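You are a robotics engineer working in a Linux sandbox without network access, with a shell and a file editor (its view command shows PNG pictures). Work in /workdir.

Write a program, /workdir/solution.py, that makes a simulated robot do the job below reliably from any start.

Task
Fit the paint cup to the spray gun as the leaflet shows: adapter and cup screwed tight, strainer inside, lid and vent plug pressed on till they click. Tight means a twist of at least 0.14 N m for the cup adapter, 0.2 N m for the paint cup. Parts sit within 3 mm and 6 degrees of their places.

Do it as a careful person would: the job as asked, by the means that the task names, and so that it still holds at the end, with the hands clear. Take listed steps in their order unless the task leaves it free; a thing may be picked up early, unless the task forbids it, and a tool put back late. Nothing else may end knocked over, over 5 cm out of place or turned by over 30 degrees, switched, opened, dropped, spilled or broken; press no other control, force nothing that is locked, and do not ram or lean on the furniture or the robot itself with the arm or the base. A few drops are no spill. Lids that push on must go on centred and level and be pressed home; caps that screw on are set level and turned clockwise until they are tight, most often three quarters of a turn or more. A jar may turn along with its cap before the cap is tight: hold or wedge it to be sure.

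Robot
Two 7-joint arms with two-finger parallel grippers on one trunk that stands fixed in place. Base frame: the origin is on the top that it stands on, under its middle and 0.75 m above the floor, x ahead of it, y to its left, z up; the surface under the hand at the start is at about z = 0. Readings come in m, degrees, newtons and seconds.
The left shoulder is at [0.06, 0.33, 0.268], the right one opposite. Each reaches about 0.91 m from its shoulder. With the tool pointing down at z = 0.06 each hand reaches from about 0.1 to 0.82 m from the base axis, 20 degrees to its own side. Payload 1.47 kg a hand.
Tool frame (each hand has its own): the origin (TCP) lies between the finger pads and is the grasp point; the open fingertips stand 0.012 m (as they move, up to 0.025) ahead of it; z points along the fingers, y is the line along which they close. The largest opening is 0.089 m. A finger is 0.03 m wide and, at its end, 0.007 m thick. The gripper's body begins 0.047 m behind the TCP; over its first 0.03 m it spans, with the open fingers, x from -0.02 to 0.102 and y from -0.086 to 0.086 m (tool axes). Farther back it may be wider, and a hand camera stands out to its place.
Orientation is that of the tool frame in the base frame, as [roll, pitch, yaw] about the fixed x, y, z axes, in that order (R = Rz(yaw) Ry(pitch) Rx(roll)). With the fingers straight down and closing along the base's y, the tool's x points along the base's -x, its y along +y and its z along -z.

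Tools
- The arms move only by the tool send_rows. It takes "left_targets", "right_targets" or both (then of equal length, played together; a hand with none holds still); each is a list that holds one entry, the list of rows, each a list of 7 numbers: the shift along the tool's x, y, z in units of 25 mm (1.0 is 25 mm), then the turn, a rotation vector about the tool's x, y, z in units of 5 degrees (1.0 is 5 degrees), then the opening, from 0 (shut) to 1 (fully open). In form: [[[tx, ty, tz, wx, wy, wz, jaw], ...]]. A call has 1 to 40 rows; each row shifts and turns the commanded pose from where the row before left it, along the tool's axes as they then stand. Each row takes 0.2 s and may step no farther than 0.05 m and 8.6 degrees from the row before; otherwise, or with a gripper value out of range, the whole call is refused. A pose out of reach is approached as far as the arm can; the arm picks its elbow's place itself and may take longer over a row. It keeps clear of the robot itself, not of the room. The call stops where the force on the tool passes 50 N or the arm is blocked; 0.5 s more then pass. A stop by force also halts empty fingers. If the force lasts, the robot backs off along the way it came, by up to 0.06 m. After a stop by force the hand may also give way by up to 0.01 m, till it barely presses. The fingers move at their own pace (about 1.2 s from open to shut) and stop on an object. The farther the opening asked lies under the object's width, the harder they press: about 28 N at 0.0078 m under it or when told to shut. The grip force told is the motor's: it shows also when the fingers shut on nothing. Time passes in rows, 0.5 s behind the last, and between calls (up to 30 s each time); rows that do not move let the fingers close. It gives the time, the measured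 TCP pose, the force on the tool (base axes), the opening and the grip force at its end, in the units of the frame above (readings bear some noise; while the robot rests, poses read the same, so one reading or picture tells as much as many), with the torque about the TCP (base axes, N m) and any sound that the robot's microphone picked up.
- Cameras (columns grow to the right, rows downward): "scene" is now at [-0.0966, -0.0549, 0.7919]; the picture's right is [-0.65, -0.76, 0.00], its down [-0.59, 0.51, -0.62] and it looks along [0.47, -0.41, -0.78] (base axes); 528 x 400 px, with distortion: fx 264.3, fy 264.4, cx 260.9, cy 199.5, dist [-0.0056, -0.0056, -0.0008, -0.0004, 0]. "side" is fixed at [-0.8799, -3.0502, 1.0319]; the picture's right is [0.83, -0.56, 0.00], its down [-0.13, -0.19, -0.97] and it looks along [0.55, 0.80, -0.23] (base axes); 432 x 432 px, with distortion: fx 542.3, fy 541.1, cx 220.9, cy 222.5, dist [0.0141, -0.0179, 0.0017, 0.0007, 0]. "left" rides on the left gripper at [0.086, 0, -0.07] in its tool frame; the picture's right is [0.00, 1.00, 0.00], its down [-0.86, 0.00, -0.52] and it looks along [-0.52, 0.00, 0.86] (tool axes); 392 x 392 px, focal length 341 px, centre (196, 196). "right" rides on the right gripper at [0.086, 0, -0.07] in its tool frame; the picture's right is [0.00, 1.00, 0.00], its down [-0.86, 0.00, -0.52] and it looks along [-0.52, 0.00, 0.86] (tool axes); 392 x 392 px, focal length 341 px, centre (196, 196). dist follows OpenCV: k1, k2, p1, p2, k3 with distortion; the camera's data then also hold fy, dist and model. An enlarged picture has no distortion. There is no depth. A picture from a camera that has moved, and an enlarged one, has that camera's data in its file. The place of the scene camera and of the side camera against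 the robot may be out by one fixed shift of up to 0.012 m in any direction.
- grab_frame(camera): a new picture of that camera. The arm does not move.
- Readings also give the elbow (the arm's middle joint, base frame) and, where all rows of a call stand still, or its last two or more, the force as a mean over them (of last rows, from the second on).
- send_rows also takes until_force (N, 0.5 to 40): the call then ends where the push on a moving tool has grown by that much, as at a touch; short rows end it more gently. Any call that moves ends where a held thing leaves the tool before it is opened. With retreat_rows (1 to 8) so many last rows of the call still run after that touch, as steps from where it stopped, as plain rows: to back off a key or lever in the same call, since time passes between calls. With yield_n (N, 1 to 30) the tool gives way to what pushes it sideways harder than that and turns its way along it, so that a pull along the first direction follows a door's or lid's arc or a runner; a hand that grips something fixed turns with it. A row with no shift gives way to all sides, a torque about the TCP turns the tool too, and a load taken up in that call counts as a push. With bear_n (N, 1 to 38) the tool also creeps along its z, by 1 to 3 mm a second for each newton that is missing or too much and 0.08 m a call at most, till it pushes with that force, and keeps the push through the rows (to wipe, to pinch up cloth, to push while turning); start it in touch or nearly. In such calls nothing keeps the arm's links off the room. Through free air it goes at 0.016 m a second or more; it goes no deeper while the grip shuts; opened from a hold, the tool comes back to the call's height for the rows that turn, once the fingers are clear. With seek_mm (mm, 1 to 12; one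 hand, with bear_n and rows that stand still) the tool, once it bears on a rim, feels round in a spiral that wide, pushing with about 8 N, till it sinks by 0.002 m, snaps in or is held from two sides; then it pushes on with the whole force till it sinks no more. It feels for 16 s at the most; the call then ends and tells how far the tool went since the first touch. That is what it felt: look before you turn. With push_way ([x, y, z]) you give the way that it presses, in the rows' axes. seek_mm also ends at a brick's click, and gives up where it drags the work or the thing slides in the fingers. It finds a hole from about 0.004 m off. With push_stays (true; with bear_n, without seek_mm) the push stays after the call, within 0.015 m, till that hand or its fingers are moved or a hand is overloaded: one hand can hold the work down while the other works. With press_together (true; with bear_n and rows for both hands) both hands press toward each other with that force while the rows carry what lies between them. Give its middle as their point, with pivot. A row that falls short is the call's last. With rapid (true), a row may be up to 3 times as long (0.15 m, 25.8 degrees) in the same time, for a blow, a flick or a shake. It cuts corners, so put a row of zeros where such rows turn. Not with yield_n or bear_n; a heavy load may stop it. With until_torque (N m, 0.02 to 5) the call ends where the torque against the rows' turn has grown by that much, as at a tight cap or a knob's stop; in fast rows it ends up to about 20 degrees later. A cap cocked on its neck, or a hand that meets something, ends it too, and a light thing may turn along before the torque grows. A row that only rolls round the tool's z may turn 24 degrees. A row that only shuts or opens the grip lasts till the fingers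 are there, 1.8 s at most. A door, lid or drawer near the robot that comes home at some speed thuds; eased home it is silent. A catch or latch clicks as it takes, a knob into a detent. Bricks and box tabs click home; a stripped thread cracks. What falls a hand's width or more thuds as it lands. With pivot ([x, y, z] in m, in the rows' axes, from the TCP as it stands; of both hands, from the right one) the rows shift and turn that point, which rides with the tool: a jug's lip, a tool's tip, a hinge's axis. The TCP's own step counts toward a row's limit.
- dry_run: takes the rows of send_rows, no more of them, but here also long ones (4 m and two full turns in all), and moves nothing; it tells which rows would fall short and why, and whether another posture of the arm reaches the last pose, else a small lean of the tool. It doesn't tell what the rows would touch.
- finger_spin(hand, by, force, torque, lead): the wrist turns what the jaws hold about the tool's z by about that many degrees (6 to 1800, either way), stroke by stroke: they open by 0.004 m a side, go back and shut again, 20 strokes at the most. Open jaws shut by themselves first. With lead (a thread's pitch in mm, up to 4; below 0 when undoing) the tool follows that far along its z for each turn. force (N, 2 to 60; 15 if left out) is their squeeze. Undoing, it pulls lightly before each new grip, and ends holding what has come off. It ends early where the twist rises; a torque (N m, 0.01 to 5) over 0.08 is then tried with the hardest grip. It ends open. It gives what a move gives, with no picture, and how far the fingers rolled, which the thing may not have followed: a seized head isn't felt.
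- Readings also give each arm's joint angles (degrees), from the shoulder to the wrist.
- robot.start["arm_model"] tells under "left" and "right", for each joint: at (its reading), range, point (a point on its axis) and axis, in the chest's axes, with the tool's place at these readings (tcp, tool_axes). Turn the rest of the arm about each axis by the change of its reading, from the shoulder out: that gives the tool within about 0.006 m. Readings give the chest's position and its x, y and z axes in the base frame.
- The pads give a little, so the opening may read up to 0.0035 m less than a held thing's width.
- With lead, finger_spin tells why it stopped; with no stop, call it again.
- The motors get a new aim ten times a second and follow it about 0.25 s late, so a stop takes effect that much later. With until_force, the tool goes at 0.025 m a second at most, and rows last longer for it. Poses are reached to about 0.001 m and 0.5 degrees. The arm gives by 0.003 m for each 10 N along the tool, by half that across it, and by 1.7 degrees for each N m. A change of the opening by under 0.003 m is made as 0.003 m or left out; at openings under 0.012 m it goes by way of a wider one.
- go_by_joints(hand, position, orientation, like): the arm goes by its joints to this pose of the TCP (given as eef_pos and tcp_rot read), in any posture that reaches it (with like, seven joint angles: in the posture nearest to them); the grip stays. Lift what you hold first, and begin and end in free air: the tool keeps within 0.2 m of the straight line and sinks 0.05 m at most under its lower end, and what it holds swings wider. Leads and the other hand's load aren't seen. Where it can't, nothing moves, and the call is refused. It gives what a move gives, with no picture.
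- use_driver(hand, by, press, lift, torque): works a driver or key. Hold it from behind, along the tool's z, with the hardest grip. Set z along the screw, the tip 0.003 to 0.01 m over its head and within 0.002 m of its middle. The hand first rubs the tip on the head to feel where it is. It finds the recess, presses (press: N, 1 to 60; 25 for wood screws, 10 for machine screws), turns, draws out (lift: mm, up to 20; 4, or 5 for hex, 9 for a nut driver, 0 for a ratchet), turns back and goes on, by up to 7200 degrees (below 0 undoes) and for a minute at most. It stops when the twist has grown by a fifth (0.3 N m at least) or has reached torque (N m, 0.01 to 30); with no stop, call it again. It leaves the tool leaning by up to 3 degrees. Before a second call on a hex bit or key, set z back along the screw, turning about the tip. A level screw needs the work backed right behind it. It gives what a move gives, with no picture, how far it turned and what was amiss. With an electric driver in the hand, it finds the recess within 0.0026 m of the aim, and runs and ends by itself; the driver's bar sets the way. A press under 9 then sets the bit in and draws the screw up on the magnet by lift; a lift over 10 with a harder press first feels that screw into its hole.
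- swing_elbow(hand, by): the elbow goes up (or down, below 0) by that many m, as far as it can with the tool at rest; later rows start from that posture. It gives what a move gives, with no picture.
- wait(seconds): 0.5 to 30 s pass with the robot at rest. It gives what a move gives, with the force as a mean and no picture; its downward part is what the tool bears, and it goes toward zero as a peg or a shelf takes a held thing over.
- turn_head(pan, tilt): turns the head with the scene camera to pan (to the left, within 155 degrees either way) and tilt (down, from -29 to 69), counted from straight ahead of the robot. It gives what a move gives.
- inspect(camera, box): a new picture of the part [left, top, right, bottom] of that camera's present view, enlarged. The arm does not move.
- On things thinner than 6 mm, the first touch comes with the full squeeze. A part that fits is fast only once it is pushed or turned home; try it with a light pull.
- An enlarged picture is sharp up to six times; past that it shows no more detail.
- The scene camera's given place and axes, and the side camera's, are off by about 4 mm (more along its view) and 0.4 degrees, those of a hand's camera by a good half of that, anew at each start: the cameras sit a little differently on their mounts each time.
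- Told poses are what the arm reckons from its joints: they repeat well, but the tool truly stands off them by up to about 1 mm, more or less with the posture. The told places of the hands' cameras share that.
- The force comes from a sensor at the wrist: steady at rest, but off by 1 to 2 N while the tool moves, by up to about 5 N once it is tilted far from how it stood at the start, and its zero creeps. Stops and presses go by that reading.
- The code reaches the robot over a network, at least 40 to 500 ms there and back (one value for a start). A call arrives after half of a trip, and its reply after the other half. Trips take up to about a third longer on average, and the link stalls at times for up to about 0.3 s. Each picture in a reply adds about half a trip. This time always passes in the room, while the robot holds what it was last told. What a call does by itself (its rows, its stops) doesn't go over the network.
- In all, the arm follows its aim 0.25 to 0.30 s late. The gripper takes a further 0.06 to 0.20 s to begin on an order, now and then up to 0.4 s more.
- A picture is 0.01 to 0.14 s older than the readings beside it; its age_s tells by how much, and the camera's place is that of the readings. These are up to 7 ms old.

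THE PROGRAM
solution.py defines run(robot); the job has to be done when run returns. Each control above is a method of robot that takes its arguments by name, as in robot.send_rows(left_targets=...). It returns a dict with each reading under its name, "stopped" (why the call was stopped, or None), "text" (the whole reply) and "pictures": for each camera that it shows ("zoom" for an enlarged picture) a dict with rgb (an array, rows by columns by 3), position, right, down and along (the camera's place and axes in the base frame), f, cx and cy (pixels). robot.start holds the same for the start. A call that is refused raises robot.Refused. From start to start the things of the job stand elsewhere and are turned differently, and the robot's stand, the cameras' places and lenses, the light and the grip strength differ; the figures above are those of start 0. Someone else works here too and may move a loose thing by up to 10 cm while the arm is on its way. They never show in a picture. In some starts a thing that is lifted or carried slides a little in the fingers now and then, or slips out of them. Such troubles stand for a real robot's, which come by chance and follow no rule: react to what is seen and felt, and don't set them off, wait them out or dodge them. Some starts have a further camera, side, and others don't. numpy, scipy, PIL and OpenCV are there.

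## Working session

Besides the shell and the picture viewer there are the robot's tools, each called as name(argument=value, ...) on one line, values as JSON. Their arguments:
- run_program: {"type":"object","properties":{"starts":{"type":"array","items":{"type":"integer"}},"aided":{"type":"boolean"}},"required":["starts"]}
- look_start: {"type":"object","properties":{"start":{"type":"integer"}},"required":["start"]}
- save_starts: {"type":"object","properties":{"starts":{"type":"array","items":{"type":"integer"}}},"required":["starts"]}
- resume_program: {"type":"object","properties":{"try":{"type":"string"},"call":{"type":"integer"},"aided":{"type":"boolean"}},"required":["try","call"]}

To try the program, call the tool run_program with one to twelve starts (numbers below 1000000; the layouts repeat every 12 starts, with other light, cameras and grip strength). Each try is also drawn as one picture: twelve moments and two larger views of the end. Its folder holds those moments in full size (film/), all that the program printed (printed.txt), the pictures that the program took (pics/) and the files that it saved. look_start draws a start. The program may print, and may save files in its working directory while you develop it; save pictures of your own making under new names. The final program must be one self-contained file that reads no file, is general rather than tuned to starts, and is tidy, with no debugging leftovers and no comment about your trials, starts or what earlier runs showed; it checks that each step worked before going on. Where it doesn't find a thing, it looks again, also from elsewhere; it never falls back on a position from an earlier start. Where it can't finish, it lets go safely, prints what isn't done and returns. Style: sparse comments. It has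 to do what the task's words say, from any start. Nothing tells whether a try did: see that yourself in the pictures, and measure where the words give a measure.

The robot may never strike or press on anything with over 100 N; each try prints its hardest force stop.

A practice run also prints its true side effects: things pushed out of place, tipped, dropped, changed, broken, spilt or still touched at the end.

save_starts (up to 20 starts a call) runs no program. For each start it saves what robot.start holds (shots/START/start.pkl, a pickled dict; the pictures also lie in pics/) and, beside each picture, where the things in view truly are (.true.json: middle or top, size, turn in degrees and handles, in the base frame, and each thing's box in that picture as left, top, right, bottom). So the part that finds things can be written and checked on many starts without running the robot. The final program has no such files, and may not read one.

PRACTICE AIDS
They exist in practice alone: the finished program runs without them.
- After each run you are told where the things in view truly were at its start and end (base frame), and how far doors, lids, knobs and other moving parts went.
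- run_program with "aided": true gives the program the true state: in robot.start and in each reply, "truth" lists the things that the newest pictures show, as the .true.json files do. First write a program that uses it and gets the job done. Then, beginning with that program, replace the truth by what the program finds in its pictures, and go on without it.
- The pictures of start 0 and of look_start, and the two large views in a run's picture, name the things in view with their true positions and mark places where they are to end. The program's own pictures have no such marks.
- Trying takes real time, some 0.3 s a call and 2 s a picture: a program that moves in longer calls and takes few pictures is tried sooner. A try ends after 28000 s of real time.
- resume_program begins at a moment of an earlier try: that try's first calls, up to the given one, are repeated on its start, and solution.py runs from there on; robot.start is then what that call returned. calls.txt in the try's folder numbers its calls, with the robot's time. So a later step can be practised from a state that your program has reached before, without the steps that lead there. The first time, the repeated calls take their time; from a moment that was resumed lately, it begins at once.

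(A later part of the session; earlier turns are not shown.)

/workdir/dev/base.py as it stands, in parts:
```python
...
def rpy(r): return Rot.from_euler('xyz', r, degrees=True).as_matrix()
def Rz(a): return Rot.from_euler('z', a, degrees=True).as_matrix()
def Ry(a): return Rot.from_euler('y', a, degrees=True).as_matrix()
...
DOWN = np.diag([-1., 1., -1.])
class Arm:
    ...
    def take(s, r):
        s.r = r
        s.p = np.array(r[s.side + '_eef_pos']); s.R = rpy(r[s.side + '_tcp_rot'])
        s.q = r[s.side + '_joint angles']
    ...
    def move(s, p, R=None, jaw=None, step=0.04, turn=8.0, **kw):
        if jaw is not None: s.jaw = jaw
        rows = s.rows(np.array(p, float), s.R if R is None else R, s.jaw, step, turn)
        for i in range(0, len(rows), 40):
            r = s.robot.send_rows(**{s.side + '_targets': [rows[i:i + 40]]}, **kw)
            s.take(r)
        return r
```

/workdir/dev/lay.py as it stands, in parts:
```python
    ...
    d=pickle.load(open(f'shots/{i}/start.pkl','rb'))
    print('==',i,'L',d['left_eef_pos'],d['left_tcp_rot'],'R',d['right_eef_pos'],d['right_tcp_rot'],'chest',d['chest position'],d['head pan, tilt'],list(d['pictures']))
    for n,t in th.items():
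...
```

View /workdir/dev/a.png

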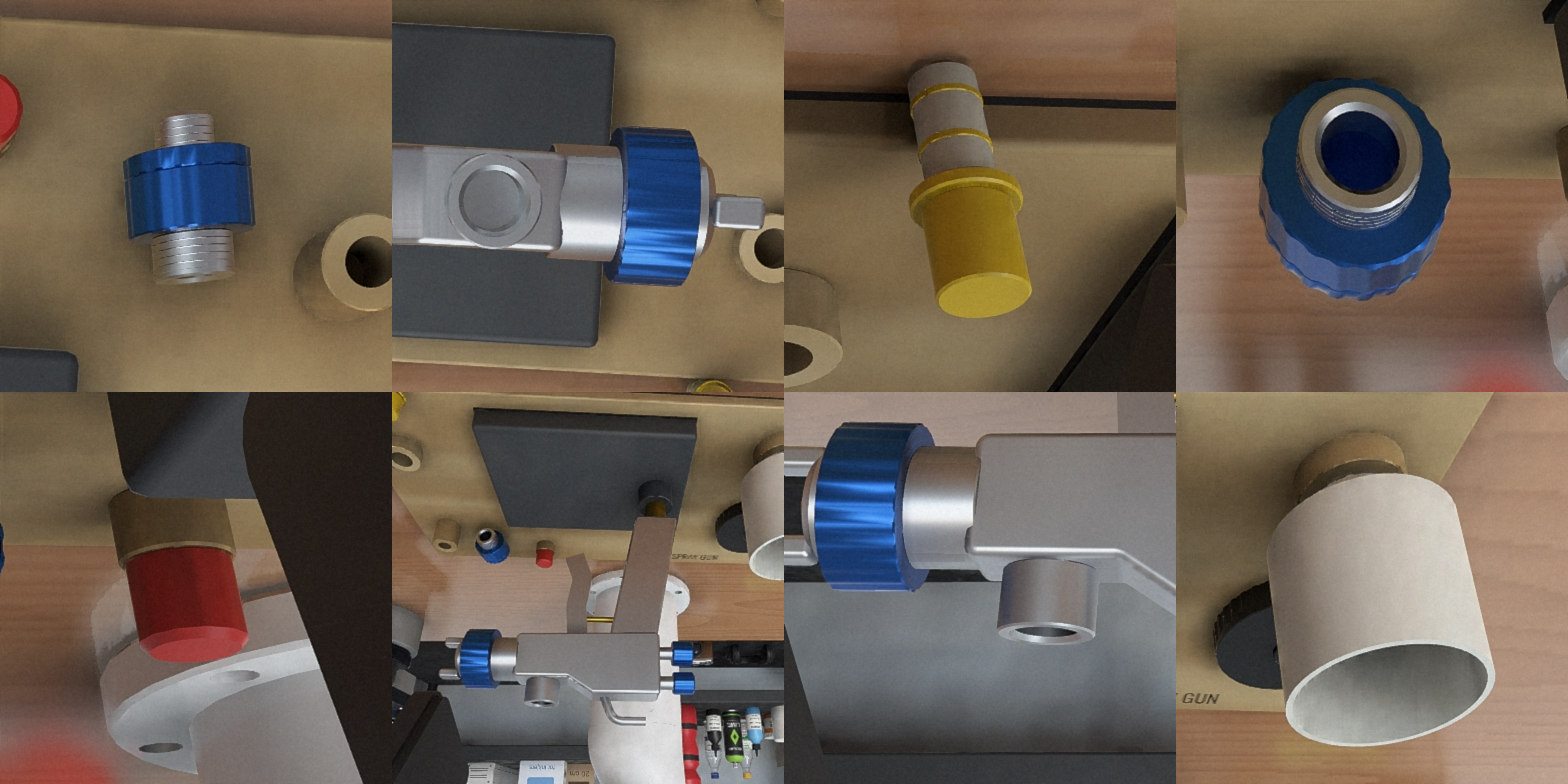

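View /workdir/runs/003_start0/film.png

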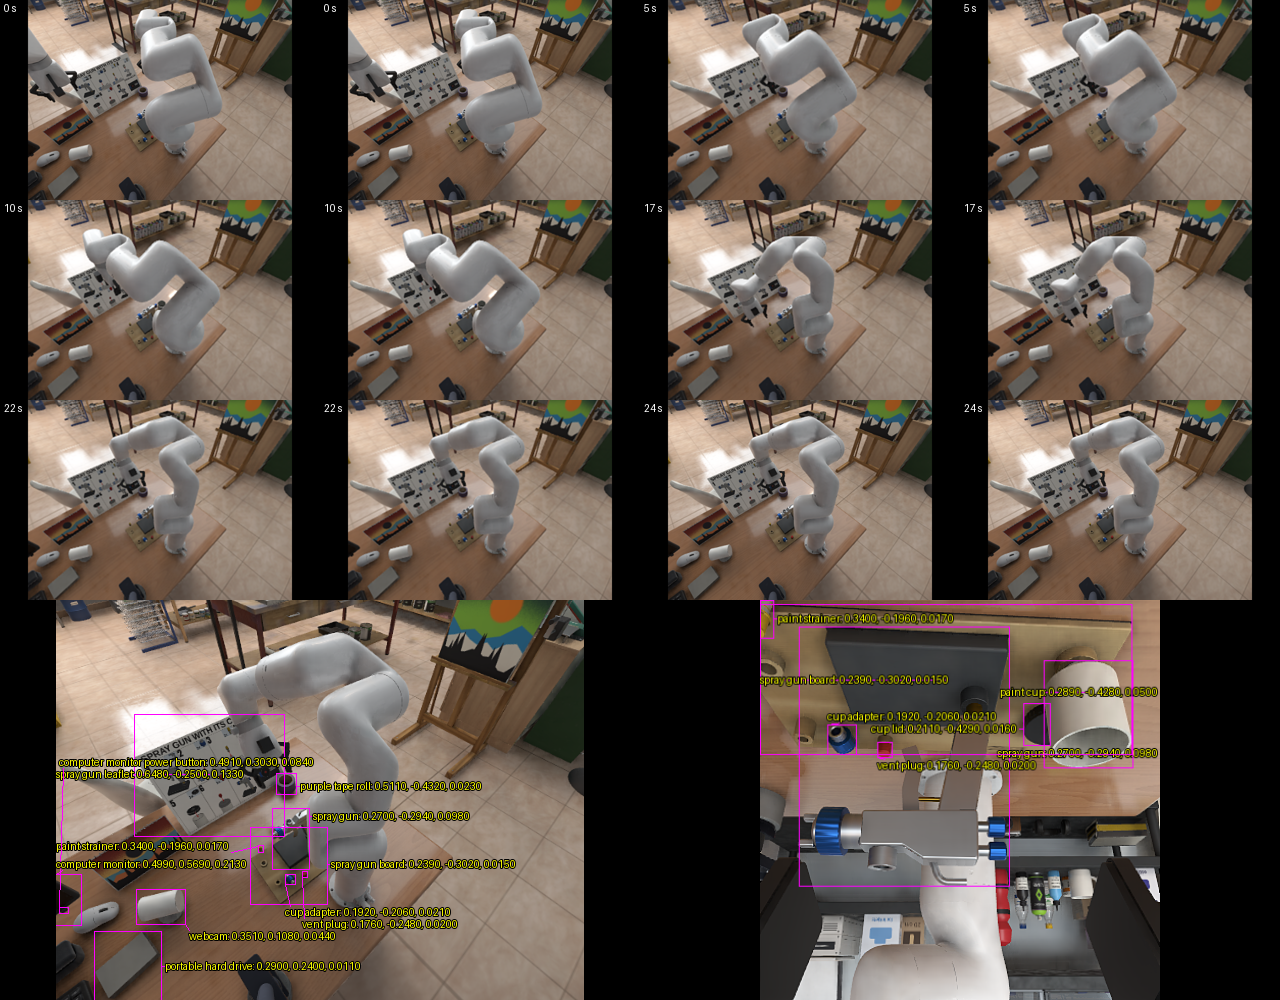

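```bash
cd /workdir; cat > dev/kin.py <<'E'
def skew(a): return np.array([[0, -a[2], a[1]], [a[2], 0, -a[0]], [-a[1], a[0], 0.]])
class Chain:
    def __init__(s, start, side):
        m = start['arm_model'][side]
        C = np.array(start['chest axes']).T; c = np.array(start['chest position'])
        s.q0 = np.radians(m['at']); s.lim = np.radians(m['range'])
        s.P = np.array(m['point']) @ C.T + c
        s.A = np.array(m['axis']) @ C.T; s.A /= np.linalg.norm(s.A, axis=1)[:, None]
        s.p0 = C @ m['tcp'] + c
        s.R0 = Rot.from_matrix(C @ np.array(m['tool_axes']).T).as_matrix()
        s.K = np.array([skew(a) for a in s.A]); s.K2 = s.K @ s.K
    def fk(s, q):
        q = np.atleast_2d(q); n = len(q)
        R = np.tile(np.eye(3), (n, 1, 1)); t = np.zeros((n, 3)); P = []; A = []
        for i in range(7):
            d = (q[:, i] - s.q0[i])[:, None, None]
            J = np.eye(3) + np.sin(d) * s.K[i] + (1 - np.cos(d)) * s.K2[i]
            p = R @ s.P[i] + t; P.append(p); A.append(R @ s.A[i])
            R = R @ J; t = p - R @ s.P[i]
        return R @ s.p0 + t, R @ s.R0, np.stack(P, 1), np.stack(A, 1)
    def ik(s, q, p, R, iters=60):
        q = np.atleast_2d(q).copy()
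        for _ in range(iters):
            tp, tR, P, A = s.fk(q)
            e = np.hstack([p - tp, 0.25 * Rot.from_matrix(R @ tR.transpose(0, 2, 1)).as_rotvec()])
            J = np.concatenate([np.cross(A, tp[:, None] - P), 0.25 * A], 2)
            dq = (J @ np.linalg.solve(J.transpose(0, 2, 1) @ J + 4e-4 * np.eye(6), e[..., None]))[..., 0]
            dq *= np.minimum(1, 0.4 / (np.abs(dq).max(1, keepdims=True) + 1e-9))
            q = np.clip(q + dq, s.lim[:, 0] + 0.05, s.lim[:, 1] - 0.05)
        return q, np.linalg.norm(e, axis=1) < 1e-3
E
cat > dev/t1.py <<'E'
exec(open('/workdir/dev/base.py').read()); exec(open('/workdir/dev/kin.py').read())
np.set_printoptions(precision=4,suppress=True,linewidth=160)
d=pickle.load(open('shots/0/start.pkl','rb'))
for side in ('left','right'):
    c=Chain(d,side)
    p,R,P,A=c.fk(np.zeros(7)); print(side,p,'\n',R[0],'\n',np.hstack([P[0],A[0]]))
    for i in (1,4,8):
        e=pickle.load(open(f'shots/{i}/start.pkl','rb')); print(c.fk(np.radians(e[side+'_joint angles']))[0]-e[side+'_eef_pos'], e[side+'_joint angles'])
E
python3 dev/t1.py
```

```text
left [[-0.0413  0.33    1.1502]] 
 [[-1.      0.0006 -0.0002]
 [-0.0006 -1.      0.    ]
 [-0.0002  0.      1.    ]] 
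 [[ 0.0597  0.3299  0.268   0.      0.     -1.    ]
 [ 0.0597  0.3299  0.268  -0.0004  1.      0.    ]
 [ 0.0597  0.33    0.561   0.0001  0.     -1.    ]
 [ 0.1122  0.3299  0.5611 -0.0005  1.     -0.    ]
 [ 0.0347  0.3299  0.9035  0.0002 -0.     -1.    ]
 [ 0.0347  0.3299  0.9035 -0.0005  1.     -0.    ]
 [-0.0413  0.3299  1.0004  0.0002 -0.     -1.    ]]
[[-0.0002 -0.      0.0008]] [35.9, 1.6, 11.7, 100.3, -0.3, 78.0, -132.3]
[[0.0001 0.0002 0.0007]] [39.5, 6.3, 11.4, 91.1, -1.2, 82.7, -129.0]
[[ 0.0002  0.0001 -0.0001]] [38.0, -15.5, -1.7, 108.9, -0.5, 86.6, -143.5]
right [[-0.041  -0.3302  1.1503]] 
 [[-1.      0.0004  0.0001]
 [-0.0004 -1.      0.0001]
 [ 0.0001  0.0001  1.    ]] 
 [[ 0.0599 -0.3301  0.268   0.      0.      1.    ]
 [ 0.0599 -0.3301  0.268  -0.0004  1.      0.    ]
 [ 0.06   -0.3301  0.561   0.     -0.      1.    ]
 [ 0.1125 -0.33    0.561  -0.0004  1.      0.    ]
 [ 0.035  -0.3301  0.9034  0.0001  0.0001  1.    ]
 [ 0.035  -0.3301  0.9034 -0.0004  1.     -0.    ]
 [-0.041  -0.3302  1.0005  0.0001  0.0001  1.    ]]
[[-0.0003 -0.0003  0.    ]] [-63.8, -24.0, 27.7, 121.5, 11.1, 80.2, 139.9]
[[-0.0007 -0.0003 -0.0001]] [-85.8, -14.9, -2.6, 111.3, -0.7, 83.5, 91.8]
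[[-0.0004 -0.0001  0.0004]] [62.8, -39.4, -24.7, 122.9, -15.3, 93.7, -137.7]
```

```bash
cd /workdir; cat > solution.py <<'E'
exec(open('/workdir/dev/base.py').read()); exec(open('/workdir/dev/kin.py').read())
np.set_printoptions(precision=3,suppress=True,linewidth=160)
def run(robot):
    log=open('log.txt','w')
    A = Arm(robot, 'right'); L = Arm(robot, 'left')
    g=[t for t in robot.start['truth'] if t['name']=='spray gun'][0]['centre']
    r = L.move([0.35, 0.35, 0.5])
    out=[]
    A.move([A.p[0],A.p[1],0.42])
    for dy in (-0.17,0.0,0.12):
        r = A.move([g[0]+0.02, g[1]+dy, 0.42], Ry(30) @ DOWN)
        print(r['text'],file=log)
        r=robot.grab_frame(camera='right')
        out.append(r)
    r=robot.grab_frame(camera='scene'); out.append(r)
    pickle.dump(out,open('out.pkl','wb'))
E
```

```text
(no output)
```

run_program(starts=[0,1,2,3,4,5,6,7,8,9,10,11], aided=true)

```text
start 0: the program ran to its end; ended at 12 s after 9 calls; force stops 0; side effects: none; picture: runs/004_start0/film.png
truly, at the start (base frame, m): spray gun middle [0.27, -0.294, 0.098], turned -93.0 degrees; paint strainer middle [0.34, -0.196, 0.017], turned -16.0 degrees; cup adapter middle [0.192, -0.206, 0.021], turned 1.0 degrees; paint cup middle [0.289, -0.428, 0.05], turned -93.0 degrees; cup lid middle [0.211, -0.429, 0.016], turned 168.0 degrees; vent plug middle [0.176, -0.248, 0.02], turned -93.0 degrees; purple tape roll middle [0.511, -0.432, 0.023], turned 90.0 degrees; desk calendar middle [0.565, 0.095, 0.064], turned 94.0 degrees; webcam middle [0.351, 0.108, 0.044], turned 90.0 degrees; spray gun board middle [0.239, -0.302, 0.015], turned -93.0 degrees; spray gun leaflet middle [0.648, -0.25, 0.133], turned -90.0 degrees; computer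 monitor power button middle [0.491, 0.303, 0.084], slid to -0.0 (shut 0.0, open 0.004); computer mouse middle [0.465, 0.27, 0.019], turned 170.0 degrees
truly, at the end (base frame, m): spray gun middle [0.27, -0.294, 0.098], turned -93.0 degrees; paint strainer middle [0.34, -0.196, 0.017], turned -16.0 degrees; cup adapter middle [0.192, -0.206, 0.021], turned 1.0 degrees; paint cup middle [0.289, -0.428, 0.05], turned -93.0 degrees; cup lid middle [0.211, -0.429, 0.016], turned 168.0 degrees; vent plug middle [0.176, -0.248, 0.02], turned -93.0 degrees; computer monitor middle [0.499, 0.569, 0.213], turned -80.0 degrees; spray gun board middle [0.239, -0.302, 0.015], turned -93.0 degrees; computer monitor power button middle [0.491, 0.303, 0.084], slid to -0.0 (shut 0.0, open 0.004)
truly, parts that move: computer monitor power button slides from 0 (shut) to 4 (open) mm: -0 at the start, -0 to -0 on the way, -0 at the end

start 1: the program ran to its end; ended at 9 s after 9 calls; force stops 0; side effects: none; picture: runs/004_start1/film.png
truly, at the start (base frame, m): spray gun middle [0.299, -0.279, 0.098], turned -93.0 degrees; cup adapter middle [0.262, -0.102, 0.013], turned 51.0 degrees; paint cup middle [0.318, -0.413, 0.05], turned -93.0 degrees; cup lid middle [0.188, -0.434, 0.013], turned 64.0 degrees; webcam middle [0.351, 0.108, 0.044], turned 90.0 degrees; purple tape roll middle [0.511, -0.432, 0.023], turned 90.0 degrees; desk calendar middle [0.565, 0.095, 0.064], turned 94.0 degrees; spray gun board middle [0.269, -0.287, 0.015], turned -93.0 degrees; spray gun leaflet middle [0.649, -0.262, 0.133], turned -90.0 degrees; portable hard drive middle [0.29, 0.24, 0.011], turned 98.0 degrees; computer mouse middle [0.465, 0.27,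 0.019], turned 170.0 degrees
truly, at the end (base frame, m): spray gun middle [0.299, -0.279, 0.098], turned -93.0 degrees; paint strainer middle [0.225, -0.259, 0.025], turned 136.0 degrees; cup adapter middle [0.262, -0.102, 0.013], turned 51.0 degrees; paint cup middle [0.318, -0.413, 0.05], turned -93.0 degrees; cup lid middle [0.188, -0.434, 0.013], turned 64.0 degrees; vent plug middle [0.218, -0.301, 0.016], turned 128.0 degrees; computer monitor middle [0.5, 0.568, 0.213], turned -80.0 degrees; spray gun board middle [0.269, -0.287, 0.015], turned -93.0 degrees

start 2: the program ran to its end; ended at 13 s after 9 calls; force stops 0; side effects: none; picture: runs/004_start2/film.png
truly, at the start (base frame, m): spray gun middle [0.308, -0.3, 0.098], turned -89.0 degrees; cup adapter middle [0.285, -0.195, 0.021], turned 10.0 degrees; paint cup middle [0.336, -0.432, 0.05], turned -89.0 degrees; cup lid middle [0.196, -0.406, 0.016], turned 116.0 degrees; purple tape roll middle [0.511, -0.432, 0.023], turned 90.0 degrees; webcam middle [0.351, 0.108, 0.044], turned 90.0 degrees; desk calendar middle [0.565, 0.095, 0.064], turned 94.0 degrees; spray gun board middle [0.278, -0.31, 0.015], turned -89.0 degrees; spray gun leaflet middle [0.648, -0.25, 0.133], turned -90.0 degrees; portable hard drive middle [0.29, 0.24, 0.011], turned 98.0 degrees; computer monitor power button middle [0.491, 0.303, 0.084], slid to -0.0 (shut 0.0, open 0.004)
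truly, at the end (base frame, m): spray gun middle [0.308, -0.3, 0.098], turned -89.0 degrees; paint strainer middle [0.223, -0.147, 0.017], turned -98.0 degrees; cup adapter middle [0.285, -0.195, 0.021], turned 10.0 degrees; paint cup middle [0.336, -0.432, 0.05], turned -89.0 degrees; cup lid middle [0.196, -0.406, 0.016], turned 116.0 degrees; vent plug middle [0.216, -0.307, 0.016], turned 94.0 degrees; computer monitor middle [0.5, 0.568, 0.213], turned -80.0 degrees; spray gun board middle [0.278, -0.31, 0.015], turned -89.0 degrees; computer monitor power button middle [0.491, 0.303, 0.084], slid to -0.0 (shut 0.0, open 0.004)
truly, parts that move: computer monitor power button slides from 0 (shut) to 4 (open) mm: -0 at the start, -0 to -0 on the way, -0 at the end

start 3: the program ran to its end; ended at 11 s after 9 calls; force stops 0; side effects: none; picture: runs/004_start3/film.png
truly, at the start (base frame, m): spray gun middle [0.349, -0.299, 0.098], turned -177.0 degrees; cup adapter middle [0.345, -0.211, 0.021], turned -64.0 degrees; paint cup middle [0.325, -0.419, 0.05], turned -94.0 degrees; cup lid middle [0.18, -0.379, 0.015], turned -32.0 degrees; purple tape roll middle [0.511, -0.432, 0.023], turned 90.0 degrees; desk calendar middle [0.565, 0.095, 0.064], turned 94.0 degrees; webcam middle [0.351, 0.108, 0.044], turned 90.0 degrees; spray gun leaflet middle [0.648, -0.25, 0.133], turned -90.0 degrees; spray gun board middle [0.279, -0.293, 0.015], turned -94.0 degrees; computer mouse middle [0.465, 0.27, 0.019], turned 170.0 degrees; portable hard drive middle [0.29, 0.24, 0.011], turned 98.0 degrees
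truly, at the end (base frame, m): spray gun middle [0.349, -0.299, 0.098], turned -177.0 degrees; paint strainer middle [0.218, -0.215, 0.025], turned 3.0 degrees; cup adapter middle [0.345, -0.211, 0.021], turned -64.0 degrees; paint cup middle [0.325, -0.419, 0.05], turned -94.0 degrees; cup lid middle [0.18, -0.379, 0.015], turned -32.0 degrees; vent plug middle [0.293, -0.179, 0.016], turned 96.0 degrees; computer monitor middle [0.5, 0.568, 0.213], turned -80.0 degrees; spray gun leaflet middle [0.648, -0.25, 0.133], turned -90.0 degrees; spray gun board middle [0.279, -0.293, 0.015], turned -94.0 degrees

start 4: the program ran to its end; ended at 14 s after 9 calls; force stops 0; side effects: none; picture: runs/004_start4/film.png
truly, at the start (base frame, m): spray gun middle [0.332, -0.289, 0.098], turned -98.0 degrees; paint strainer middle [0.224, -0.234, 0.025], turned 41.0 degrees; cup adapter middle [0.283, -0.171, 0.021], turned 147.0 degrees; paint cup middle [0.284, -0.433, 0.036], turned -92.0 degrees; cup lid middle [0.181, -0.376, 0.016], turned -34.0 degrees; vent plug middle [0.196, -0.312, 0.016], turned -48.0 degrees; webcam middle [0.351, 0.108, 0.044], turned 90.0 degrees; desk calendar middle [0.565, 0.095, 0.064], turned 94.0 degrees; spray gun leaflet middle [0.648, -0.25, 0.133], turned -90.0 degrees; spray gun board middle [0.267, -0.302, 0.015], turned -90.0 degrees
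truly, at the end (base frame, m): spray gun middle [0.332, -0.289, 0.098], turned -98.0 degrees; paint strainer middle [0.224, -0.234, 0.025], turned 41.0 degrees; cup adapter middle [0.283, -0.171, 0.021], turned 147.0 degrees; paint cup middle [0.284, -0.433, 0.036], turned -92.0 degrees; cup lid middle [0.181, -0.376, 0.016], turned -34.0 degrees; vent plug middle [0.196, -0.312, 0.016], turned -48.0 degrees; computer monitor middle [0.499, 0.569, 0.213], turned -80.0 degrees; computer monitor power button middle [0.491, 0.303, 0.084], slid to -0.0 (shut 0.0, open 0.004); spray gun board middle [0.267, -0.302, 0.015], turned -90.0 degrees
truly, parts that move: computer monitor power button slides from 0 (shut) to 4 (open) mm: -0 at the start, -0 to -0 on the way, -0 at the end

start 5: the program ran to its end; ended at 11 s after 9 calls; force stops 0; side effects: none; picture: runs/004_start5/film.png
truly, at the start (base frame, m): spray gun middle [0.331, -0.27, 0.098], turned 106.0 degrees; cup adapter middle [0.242, -0.086, 0.012], turned 109.0 degrees; paint cup middle [0.303, -0.577, 0.028], turned 92.0 degrees; webcam middle [0.351, 0.108, 0.044], turned 90.0 degrees; desk calendar middle [0.565, 0.095, 0.064], turned 94.0 degrees; computer monitor power button middle [0.491, 0.303, 0.084], slid to -0.0 (shut 0.0, open 0.004)
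truly, at the end (base frame, m): spray gun middle [0.331, -0.27, 0.098], turned 106.0 degrees; paint strainer middle [0.175, -0.324, 0.025], turned -132.0 degrees; cup adapter middle [0.242, -0.086, 0.012], turned 109.0 degrees; paint cup middle [0.303, -0.577, 0.028], turned 92.0 degrees; cup lid middle [0.163, -0.426, 0.013], turned 19.0 degrees; vent plug middle [0.247, -0.148, 0.015], turned 128.0 degrees; computer monitor middle [0.499, 0.569, 0.213], turned -80.0 degrees; computer monitor power button middle [0.491, 0.303, 0.084], slid to -0.0 (shut 0.0, open 0.004); spray gun board middle [0.249, -0.275, 0.015], turned -94.0 degrees
truly, parts that move: computer monitor power button slides from 0 (shut) to 4 (open) mm: -0 at the start, -0 to -0 on the way, -0 at the end

start 6: the program ran to its end; ended at 12 s after 9 calls; force stops 0; side effects: none; picture: runs/004_start6/film.png
truly, at the start (base frame, m): spray gun middle [0.326, -0.292, 0.098], turned 150.0 degrees; paint strainer middle [0.249, -0.163, 0.025], turned -134.0 degrees; cup adapter middle [0.3, -0.183, 0.027], turned -86.0 degrees; paint cup middle [0.34, -0.574, 0.028], turned 95.0 degrees; cup lid middle [0.183, -0.409, 0.016], turned -149.0 degrees; vent plug middle [0.194, -0.268, 0.02], turned -86.0 degrees; webcam middle [0.351, 0.108, 0.044], turned 90.0 degrees; desk calendar middle [0.565, 0.095, 0.064], turned 94.0 degrees
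truly, at the end (base frame, m): spray gun middle [0.326, -0.292, 0.098], turned 150.0 degrees; paint strainer middle [0.249, -0.163, 0.025], turned -134.0 degrees; cup adapter middle [0.3, -0.183, 0.027], turned -86.0 degrees; paint cup middle [0.34, -0.574, 0.028], turned 95.0 degrees; cup lid middle [0.183, -0.409, 0.016], turned -149.0 degrees; vent plug middle [0.194, -0.268, 0.02], turned -86.0 degrees; computer monitor middle [0.499, 0.569, 0.213], turned -80.0 degrees; spray gun board middle [0.263, -0.313, 0.015], turned -86.0 degrees

start 7: the program ran to its end; ended at 10 s after 9 calls; force stops 0; side effects: none; picture: runs/004_start7/film.png
truly, at the start (base frame, m): spray gun middle [0.312, -0.261, 0.098], turned 52.0 degrees; paint strainer middle [0.178, -0.188, 0.025], turned -24.0 degrees; cup adapter middle [0.188, -0.27, 0.021], turned -6.0 degrees; paint cup middle [0.328, -0.397, 0.05], turned -81.0 degrees; cup lid middle [0.21, -0.416, 0.016], turned 91.0 degrees; vent plug middle [0.213, -0.099, 0.007], turned -63.0 degrees; desk calendar middle [0.565, 0.095, 0.064], turned 94.0 degrees; webcam middle [0.351, 0.108, 0.044], turned 90.0 degrees; purple tape roll middle [0.511, -0.432, 0.023], turned 90.0 degrees; spray gun leaflet middle [0.648, -0.25, 0.133], turned -90.0 degrees; computer monitor power button middle [0.491, 0.303, 0.084], slid to -0.0 (shut 0.0, open 0.004); computer mouse middle [0.465, 0.27, 0.019], turned 170.0 degrees
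truly, at the end (base frame, m): spray gun middle [0.312, -0.261, 0.098], turned 52.0 degrees; paint strainer middle [0.178, -0.188, 0.025], turned -24.0 degrees; cup adapter middle [0.188, -0.27, 0.021], turned -6.0 degrees; paint cup middle [0.328, -0.397, 0.05], turned -81.0 degrees; cup lid middle [0.21, -0.416, 0.016], turned 91.0 degrees; vent plug middle [0.213, -0.099, 0.007], turned -63.0 degrees; computer monitor middle [0.5, 0.568, 0.213], turned -80.0 degrees; computer monitor power button middle [0.491, 0.303, 0.084], slid to -0.0 (shut 0.0, open 0.004); webcam middle [0.351, 0.108, 0.044], turned 90.0 degrees; spray gun board middle [0.253, -0.285, 0.015], turned -81.0 degrees
truly, parts that move: computer monitor power button slides from 0 (shut) to 4 (open) mm: -0 at the start, -0 to -0 on the way, -0 at the end

start 8: the program ran to its end; ended at 8 s after 9 calls; force stops 0; side effects: none; picture: runs/004_start8/film.png
truly, at the start (base frame, m): spray gun middle [0.2, -0.011, 0.098], turned -92.0 degrees; cup adapter middle [0.296, 0.127, 0.013], turned -11.0 degrees; paint cup middle [0.184, -0.246, 0.028], turned -94.0 degrees; cup lid middle [0.114, -0.17, 0.016], turned 93.0 degrees; vent plug middle [0.124, -0.032, 0.016], turned -118.0 degrees; spray gun leaflet middle [0.598, 0.0, 0.133], turned -90.0 degrees; purple tape roll middle [0.461, -0.182, 0.023], turned 90.0 degrees; webcam middle [0.301, 0.358, 0.044], turned 90.0 degrees; desk calendar middle [0.515, 0.345, 0.064], turned 94.0 degrees; spray gun board middle [0.17, -0.02, 0.015], turned -92.0 degrees
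truly, at the end (base frame, m): spray gun middle [0.2, -0.011, 0.098], turned -92.0 degrees; paint strainer middle [0.18, 0.097, 0.025], turned -1.0 degrees; cup adapter middle [0.296, 0.127, 0.013], turned -11.0 degrees; paint cup middle [0.184, -0.246, 0.028], turned -94.0 degrees; cup lid middle [0.114, -0.17, 0.016], turned 93.0 degrees; vent plug middle [0.124, -0.032, 0.016], turned -118.0 degrees; spray gun board middle [0.17, -0.02, 0.015], turned -92.0 degrees

start 9: the program ran to its end; ended at 11 s after 9 calls; force stops 0; side effects: none; picture: runs/004_start9/film.png
truly, at the start (base frame, m): spray gun middle [0.275, -0.286, 0.098], turned -97.0 degrees; cup adapter middle [0.188, -0.302, 0.021], turned -103.0 degrees; paint cup middle [0.285, -0.421, 0.05], turned -97.0 degrees; cup lid middle [0.187, -0.427, 0.016], turned -110.0 degrees; webcam middle [0.351, 0.108, 0.044], turned 90.0 degrees; desk calendar middle [0.565, 0.095, 0.064], turned 94.0 degrees; spray gun board middle [0.244, -0.292, 0.015], turned -97.0 degrees
truly, at the end (base frame, m): spray gun middle [0.275, -0.286, 0.098], turned -97.0 degrees; paint strainer middle [0.172, -0.34, 0.025], turned 16.0 degrees; cup adapter middle [0.188, -0.302, 0.021], turned -103.0 degrees; paint cup middle [0.285, -0.421, 0.05], turned -97.0 degrees; cup lid middle [0.187, -0.427, 0.016], turned -110.0 degrees; vent plug middle [0.202, -0.211, 0.016], turned 41.0 degrees; computer monitor middle [0.499, 0.569, 0.213], turned -80.0 degrees; spray gun board middle [0.244, -0.292, 0.015], turned -97.0 degrees; computer monitor power button middle [0.491, 0.303, 0.084], slid to -0.0 (shut 0.0, open 0.004)
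truly, parts that move: computer monitor power button slides from 0 (shut) to 4 (open) mm: -0 at the start, -0 to -0 on the way, -0 at the end

start 10: the program ran to its end; ended at 9 s after 9 calls; force stops 0; side effects: none; picture: runs/004_start10/film.png
truly, at the start (base frame, m): spray gun middle [0.18, -0.06, 0.098], turned -90.0 degrees; paint strainer middle [0.082, 0.106, 0.006], turned -12.0 degrees; cup adapter middle [0.037, -0.139, 0.017], turned -164.0 degrees; paint cup middle [0.225, -0.307, 0.028], turned -96.0 degrees; cup lid middle [0.087, -0.23, 0.014], turned 149.0 degrees; vent plug middle [0.101, -0.032, 0.016], turned -78.0 degrees; spray gun leaflet middle [0.548, -0.05, 0.133], turned -90.0 degrees; purple tape roll middle [0.411, -0.232, 0.023], turned 90.0 degrees; desk calendar middle [0.465, 0.295, 0.064], turned 94.0 degrees; spray gun board middle [0.15, -0.07, 0.015], turned -90.0 degrees
truly, at the end (base frame, m): spray gun middle [0.18, -0.06, 0.098], turned -90.0 degrees; paint strainer middle [0.082, 0.106, 0.006], turned -12.0 degrees; cup adapter middle [0.037, -0.139, 0.017], turned -164.0 degrees; paint cup middle [0.225, -0.307, 0.028], turned -96.0 degrees; cup lid middle [0.087, -0.23, 0.014], turned 149.0 degrees; vent plug middle [0.101, -0.032, 0.016], turned -78.0 degrees; spray gun board middle [0.15, -0.07, 0.015], turned -90.0 degrees; computer monitor power button middle [0.391, 0.503, 0.084], slid to -0.0 (shut 0.0, open 0.004)
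truly, parts that move: computer monitor power button slides from 0 (shut) to 4 (open) mm: -0 at the start, -0 to -0 on the way, -0 at the end

start 11: the program ran to its end; ended at 13 s after 9 calls; force stops 0; side effects: none; picture: runs/004_start11/film.png
truly, at the start (base frame, m): spray gun middle [0.291, -0.228, 0.098], turned -147.0 degrees; paint strainer middle [0.198, -0.131, 0.025], turned -47.0 degrees; cup adapter middle [0.163, -0.175, 0.021], turned 113.0 degrees; paint cup middle [0.367, -0.497, 0.028], turned -69.0 degrees; cup lid middle [0.212, -0.411, 0.016], turned -96.0 degrees; vent plug middle [0.177, -0.351, 0.016], turned -164.0 degrees; webcam middle [0.351, 0.108, 0.044], turned 90.0 degrees; desk calendar middle [0.565, 0.095, 0.064], turned 94.0 degrees
truly, at the end (base frame, m): spray gun middle [0.291, -0.228, 0.098], turned -147.0 degrees; paint strainer middle [0.198, -0.131, 0.025], turned -47.0 degrees; cup adapter middle [0.163, -0.175, 0.021], turned 113.0 degrees; paint cup middle [0.367, -0.497, 0.028], turned -69.0 degrees; cup lid middle [0.212, -0.411, 0.016], turned -96.0 degrees; vent plug middle [0.177, -0.351, 0.016], turned -164.0 degrees; computer monitor middle [0.5, 0.568, 0.213], turned -80.0 degrees; webcam middle [0.351, 0.108, 0.044], turned 90.0 degrees; computer monitor power button middle [0.491, 0.303, 0.084], slid to -0.0 (shut 0.0, open 0.004)
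truly, parts that move: computer monitor power button slides from 0 (shut) to 4 (open) mm: -0 at the start, -0 to -0 on the way, -0 at the end
```

```bash
cd /workdir; cat > dev/t2.py <<'E'
exec(open('/workdir/dev/base.py').read())
rows=[]
for i in range(12):
    o=pickle.load(open(f'runs/004_start{i}/out.pkl','rb'))
    th={}
    for r in o:
        for t in r['truth']: th[t['name']]=t
    print(i,[(n.split()[-1],th[n]['tilt']) for n in ('cup adapter','paint strainer','paint cup','cup lid','vent plug') if n in th])
    rows.append(o[1]['pictures']['right']['rgb'][:,:,::-1])
cv2.imwrite('dev/a.png',np.vstack([np.hstack(rows[r*4:r*4+4]) for r in range(3)]))
E
python3 dev/t2.py
```

```text
0 [('adapter', 90), ('strainer', 0), ('cup', 0), ('lid', 0), ('plug', 0)]
1 [('adapter', 90), ('strainer', 0), ('cup', 0), ('lid', 11), ('plug', 90)]
2 [('adapter', 90), ('strainer', 0), ('cup', 0), ('lid', 0), ('plug', 90)]
3 [('adapter', 90), ('strainer', 0), ('cup', 0), ('lid', 15), ('plug', 90)]
4 [('adapter', 90), ('strainer', 0), ('cup', 90), ('lid', 0), ('plug', 90)]
5 [('adapter', 92), ('strainer', 0), ('cup', 90), ('lid', 10), ('plug', 90)]
6 [('adapter', 0), ('strainer', 0), ('cup', 90), ('lid', 0), ('plug', 0)]
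7 [('adapter', 90), ('strainer', 0), ('cup', 0), ('lid', 0), ('plug', 55)]
8 [('adapter', 90), ('strainer', 0), ('cup', 90), ('lid', 0), ('plug', 90)]
9 [('adapter', 90), ('strainer', 0), ('cup', 0), ('lid', 0), ('plug', 90)]
10 [('adapter', 180), ('strainer', 82), ('cup', 90), ('lid', 12), ('plug', 90)]
11 [('adapter', 90), ('strainer', 0), ('cup', 90), ('lid', 0), ('plug', 90)]
```

View /workdir/dev/a.png

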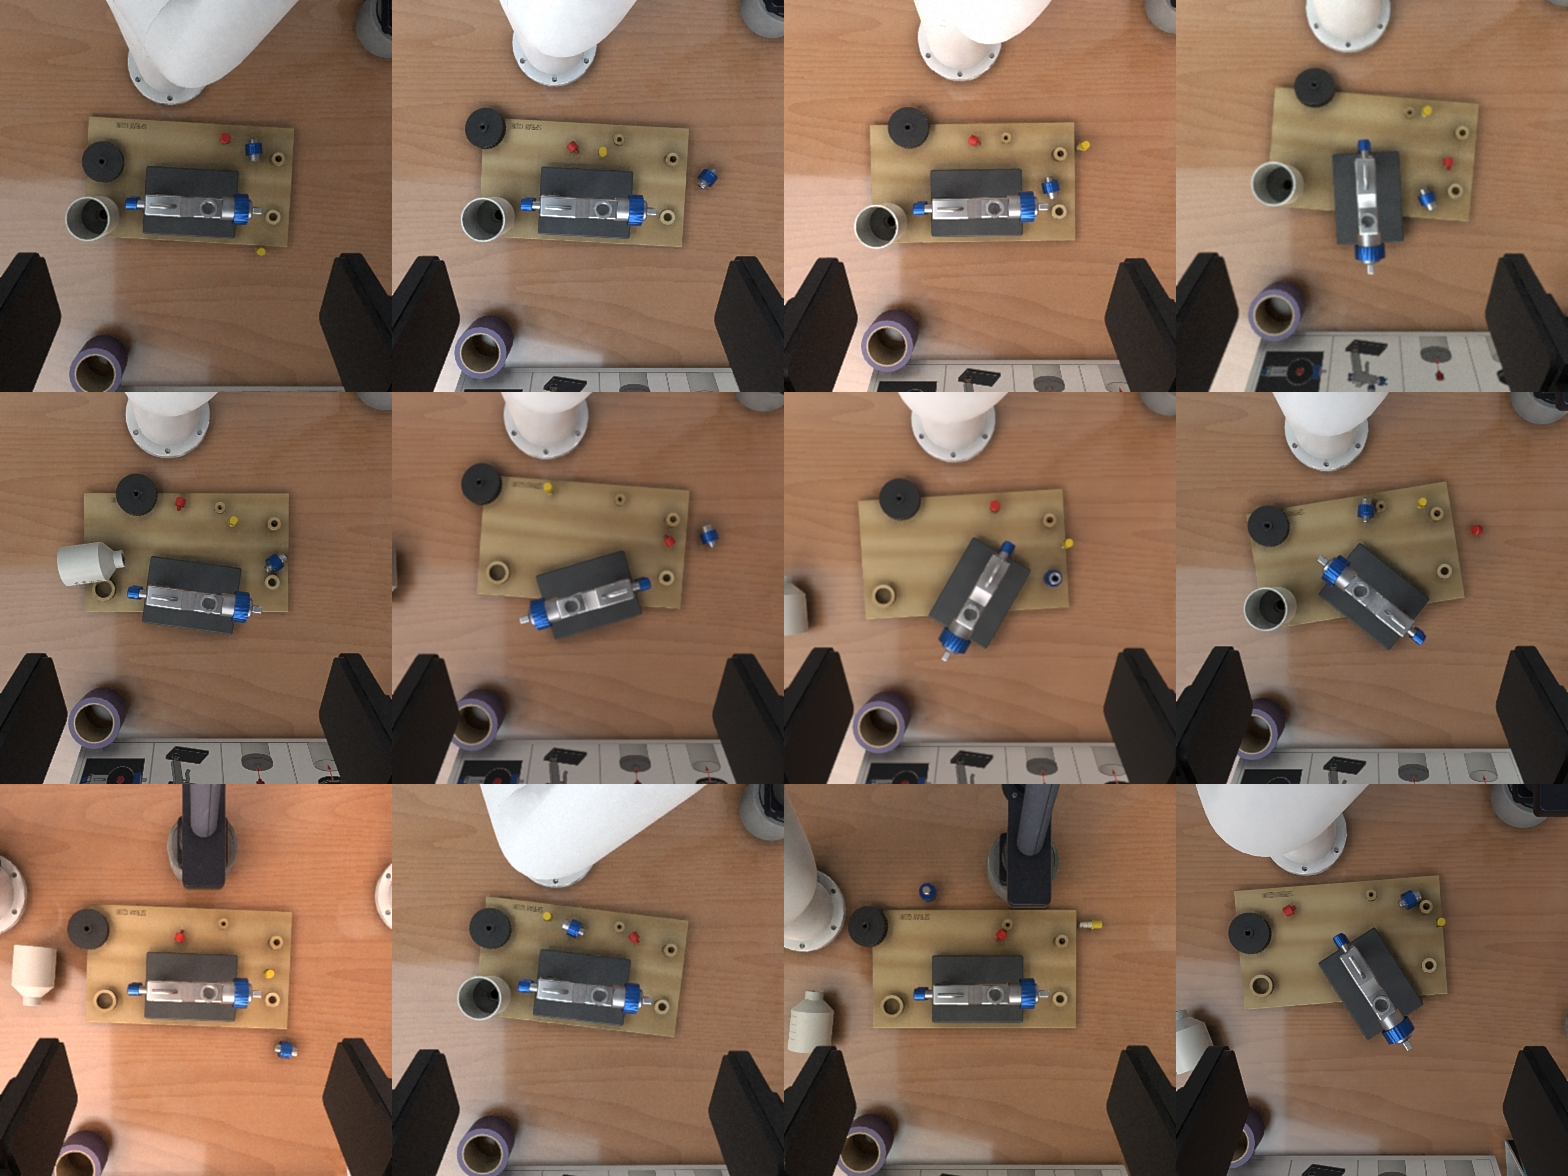

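```bash
cd /workdir
cat > solution.py <<'E'
exec(open('/workdir/dev/base.py').read()); exec(open('/workdir/dev/kin.py').read())
np.set_printoptions(precision=3,suppress=True,linewidth=160)
def look_at(cam,target,up):
    a=np.array(target,float)-cam; a/=np.linalg.norm(a)
    r=np.cross(a,up); r/=np.linalg.norm(r); d=np.cross(a,r)
    Cm=np.array([[0,1,0],[-0.8563,0,-0.5165],[-0.5165,0,0.8563]]).T
    R=np.array([r,d,a]).T@Cm.T
    R=Rot.from_matrix(R).as_matrix()
    return np.array(cam)-R@[0.086,0,-0.07],R
def run(robot):
    log=open('log.txt','w')
    A = Arm(robot, 'right'); L = Arm(robot, 'left')
    ch={s:Chain(robot.start,s) for s in ('left','right')}
    rng=np.random.default_rng(0)
    def goto(a,p,R):
        c=ch[a.side]; q0=np.radians(a.q)
        q,ok=c.ik(q0+rng.normal(0,0.5,(60,7)),p,R)
        q=q[ok]; q=q[np.argmin(np.abs(q-q0).sum(1))]
        r=robot.go_by_joints(hand=a.side,position=[float(v) for v in p],orientation=[float(v) for v in Rot.from_matrix(R).as_euler('xyz',degrees=True)],like=[float(v) for v in np.degrees(q)])
        a.take(r); print('asked',np.degrees(q),'got',a.q,a.p-p,r['time'],r['stopped'],r['text'][:200],file=log,flush=True)
    out=[]
    L.move([0.35,0.10,0.40],DOWN)
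    A.move([0.38,-0.42,0.42])
    goto(A,*look_at(np.array([0.35,-0.22,0.46]),[0.35,0.1,0.46],[0,0,-1]))
    def snap(name,boxes):
        for b in boxes:
            r=robot.inspect(camera='right',box=b); out.append((name,r))
    for yaw in (0,90):
        L.move([0.35,0.10,0.40],Rz(-yaw)@DOWN)
        for jaw in (1,0.65,0.28,0.0):
            L.move(L.p,L.R,jaw); robot.wait(seconds=1)
            snap((yaw,jaw),[[66,40,326,300]]+([[146,80,246,180]] if yaw==0 and jaw in(0,1) else []))
        snap((yaw,'all'),[[0,0,392,392]])
    print(robot.dry_run(left_targets=[[[1,0,0,0,0,0,1],[30,0,0,0,0,0,1]]]),file=log)
    pickle.dump(out,open('out.pkl','wb'))
E
```

```text
(no output)
```

run_program(starts=[0])

```text
start 0: the program ran to its end; ended at 39 s after 34 calls; force stops 0; side effects: none; picture: runs/005_start0/film.png
truly, at the start (base frame, m): spray gun middle [0.27, -0.294, 0.098], turned -93.0 degrees; paint strainer middle [0.34, -0.196, 0.017], turned -16.0 degrees; cup adapter middle [0.192, -0.206, 0.021], turned 1.0 degrees; paint cup middle [0.289, -0.428, 0.05], turned -93.0 degrees; cup lid middle [0.211, -0.429, 0.016], turned 168.0 degrees; vent plug middle [0.176, -0.248, 0.02], turned -93.0 degrees; purple tape roll middle [0.511, -0.432, 0.023], turned 90.0 degrees; desk calendar middle [0.565, 0.095, 0.064], turned 94.0 degrees; webcam middle [0.351, 0.108, 0.044], turned 90.0 degrees; spray gun board middle [0.239, -0.302, 0.015], turned -93.0 degrees; spray gun leaflet middle [0.648, -0.25, 0.133], turned -90.0 degrees; computer monitor power button middle [0.491, 0.303, 0.084], slid to -0.0 (shut 0.0, open 0.004); computer mouse middle [0.465, 0.27, 0.019], turned 170.0 degrees
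truly, at the end (base frame, m): spray gun middle [0.27, -0.294, 0.098], turned -93.0 degrees; paint strainer middle [0.34, -0.196, 0.017], turned -16.0 degrees; cup adapter middle [0.192, -0.206, 0.021], turned 1.0 degrees; paint cup middle [0.289, -0.428, 0.05], turned -93.0 degrees; cup lid middle [0.211, -0.429, 0.016], turned 168.0 degrees; vent plug middle [0.176, -0.248, 0.02], turned -93.0 degrees; webcam middle [0.351, 0.108, 0.044], turned 90.0 degrees; computer monitor power button middle [0.491, 0.303, 0.084], slid to -0.0 (shut 0.0, open 0.004); desk calendar middle [0.565, 0.095, 0.064], turned 94.0 degrees; portable hard drive middle [0.29, 0.24, 0.011], turned 98.0 degrees; computer mouse middle [0.465, 0.27, 0.019], turned 170.0 degrees
truly, parts that move: computer monitor power button slides from 0 (shut) to 4 (open) mm: -0 at the start, -0 to -0 on the way, -0 at the end
```

```bash
cd /workdir; cat runs/005_start0/log.txt | cut -c1-900; cat > dev/t3.py <<'E'
exec(open('/workdir/dev/base.py').read())
o=pickle.load(open('runs/005_start0/out.pkl','rb'))
def rect(r,plane,rng_u,rng_v,s):
    p=r['pictures']['zoom']; R=rpy(r['left_tcp_rot']); t=np.array(r['left_eef_pos'])
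    u=np.arange(*rng_u,s); v=np.arange(*rng_v,s); U,V=np.meshgrid(u,v)
    X=np.stack([U,0*U,V],-1) if plane=='xz' else np.stack([0*U,U,V],-1)
    D=(X/1000@R.T+t)-p['position']; z=D@p['along']
    im=cv2.remap(p['rgb'][:,:,::-1],(p['cx']-.5+p['f']*(D@p['right'])/z).astype('f4'),(p['cy']-.5+p['f']*(D@p['down'])/z).astype('f4'),cv2.INTER_CUBIC)
    im=(255*(im/255.)**0.7).astype('u1').copy()
    g=20 if s>0.3 else 10
    for a in range(-400,400,g):
        x=int(round((a-rng_u[0])/s)); y=int(round((a-rng_v[0])/s))
        for b in range(-400,400,g): cv2.circle(im,(x,int(round((b-rng_v[0])/s))),1,(0,0,255) if a==0 or b==0 else (0,255,0),-1)
        cv2.putText(im,str(a),(x-10,10),0,0.3,(0,0,255)); cv2.putText(im,str(a),(0,y+3),0,0.3,(0,0,255))
    return im
print([(n,r['left_opening']) for n,r in o])
a=[rect(o[i][1],'xz',(-80,120),(-190,40),0.5) for i in (6,)]+[rect(o[i][1],'yz',(-100,100),(-190,40),0.5) for i in (7,9,10)]
b=[rect(o[i][1],'xz',(-40,40),(-50,30),0.2) for i in (5,)]+[rect(o[i][1],'yz',(-20,60),(-50,30),0.2) for i in (7,9,10)]
cv2.imwrite('dev/a.png',np.vstack([np.hstack(a),np.hstack(b)]))
E
python3 dev/t3.py
```

```text
asked [-45.64  -41.412  24.451 121.798  74.768 114.697  82.658] got [-41.6, -40.3, 22.8, 121.9, 73.2, 112.2, 83.3] [ 0.  0. -0.] 5.2 None time: 5.2
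left_eef_pos: [0.3499, 0.0992, 0.3997]
left_tcp_rot: [179.9, 0.0, -179.9]
left_ft_force: [0.1, -0.1, -0.2]
left_torque: [0.01, 0.01, 0.0]
left_opening: 0.0887
left_grasp_force: 0.0
left_join
{'stopped': None, 'text': "left hand would fall short: row 2 (row 2: the arm would meet the robot's body; short by 0.554 m and 0.0 degrees; no clear posture reaches the last pose from here; it does with the tool turned by [11.0, -11.0, 0.0] degrees about the base axes)", 'left hand would fall short': "row 2 (row 2: the arm would meet the robot's body; short by 0.554 m and 0.0 degrees; no clear posture reaches the last pose from here; it does with the tool turned by [11.0, -11.0, 0.0] degrees about the base axes)", 'pictures': {}}Traceback (most recent call last):
  File "/workdir/dev/t3.py", line 16, in <module>
    print([(n,r['left_opening']) for n,r in o])
              ~^^^^^^^^^^^^^^^^
KeyError: 'left_opening'
```

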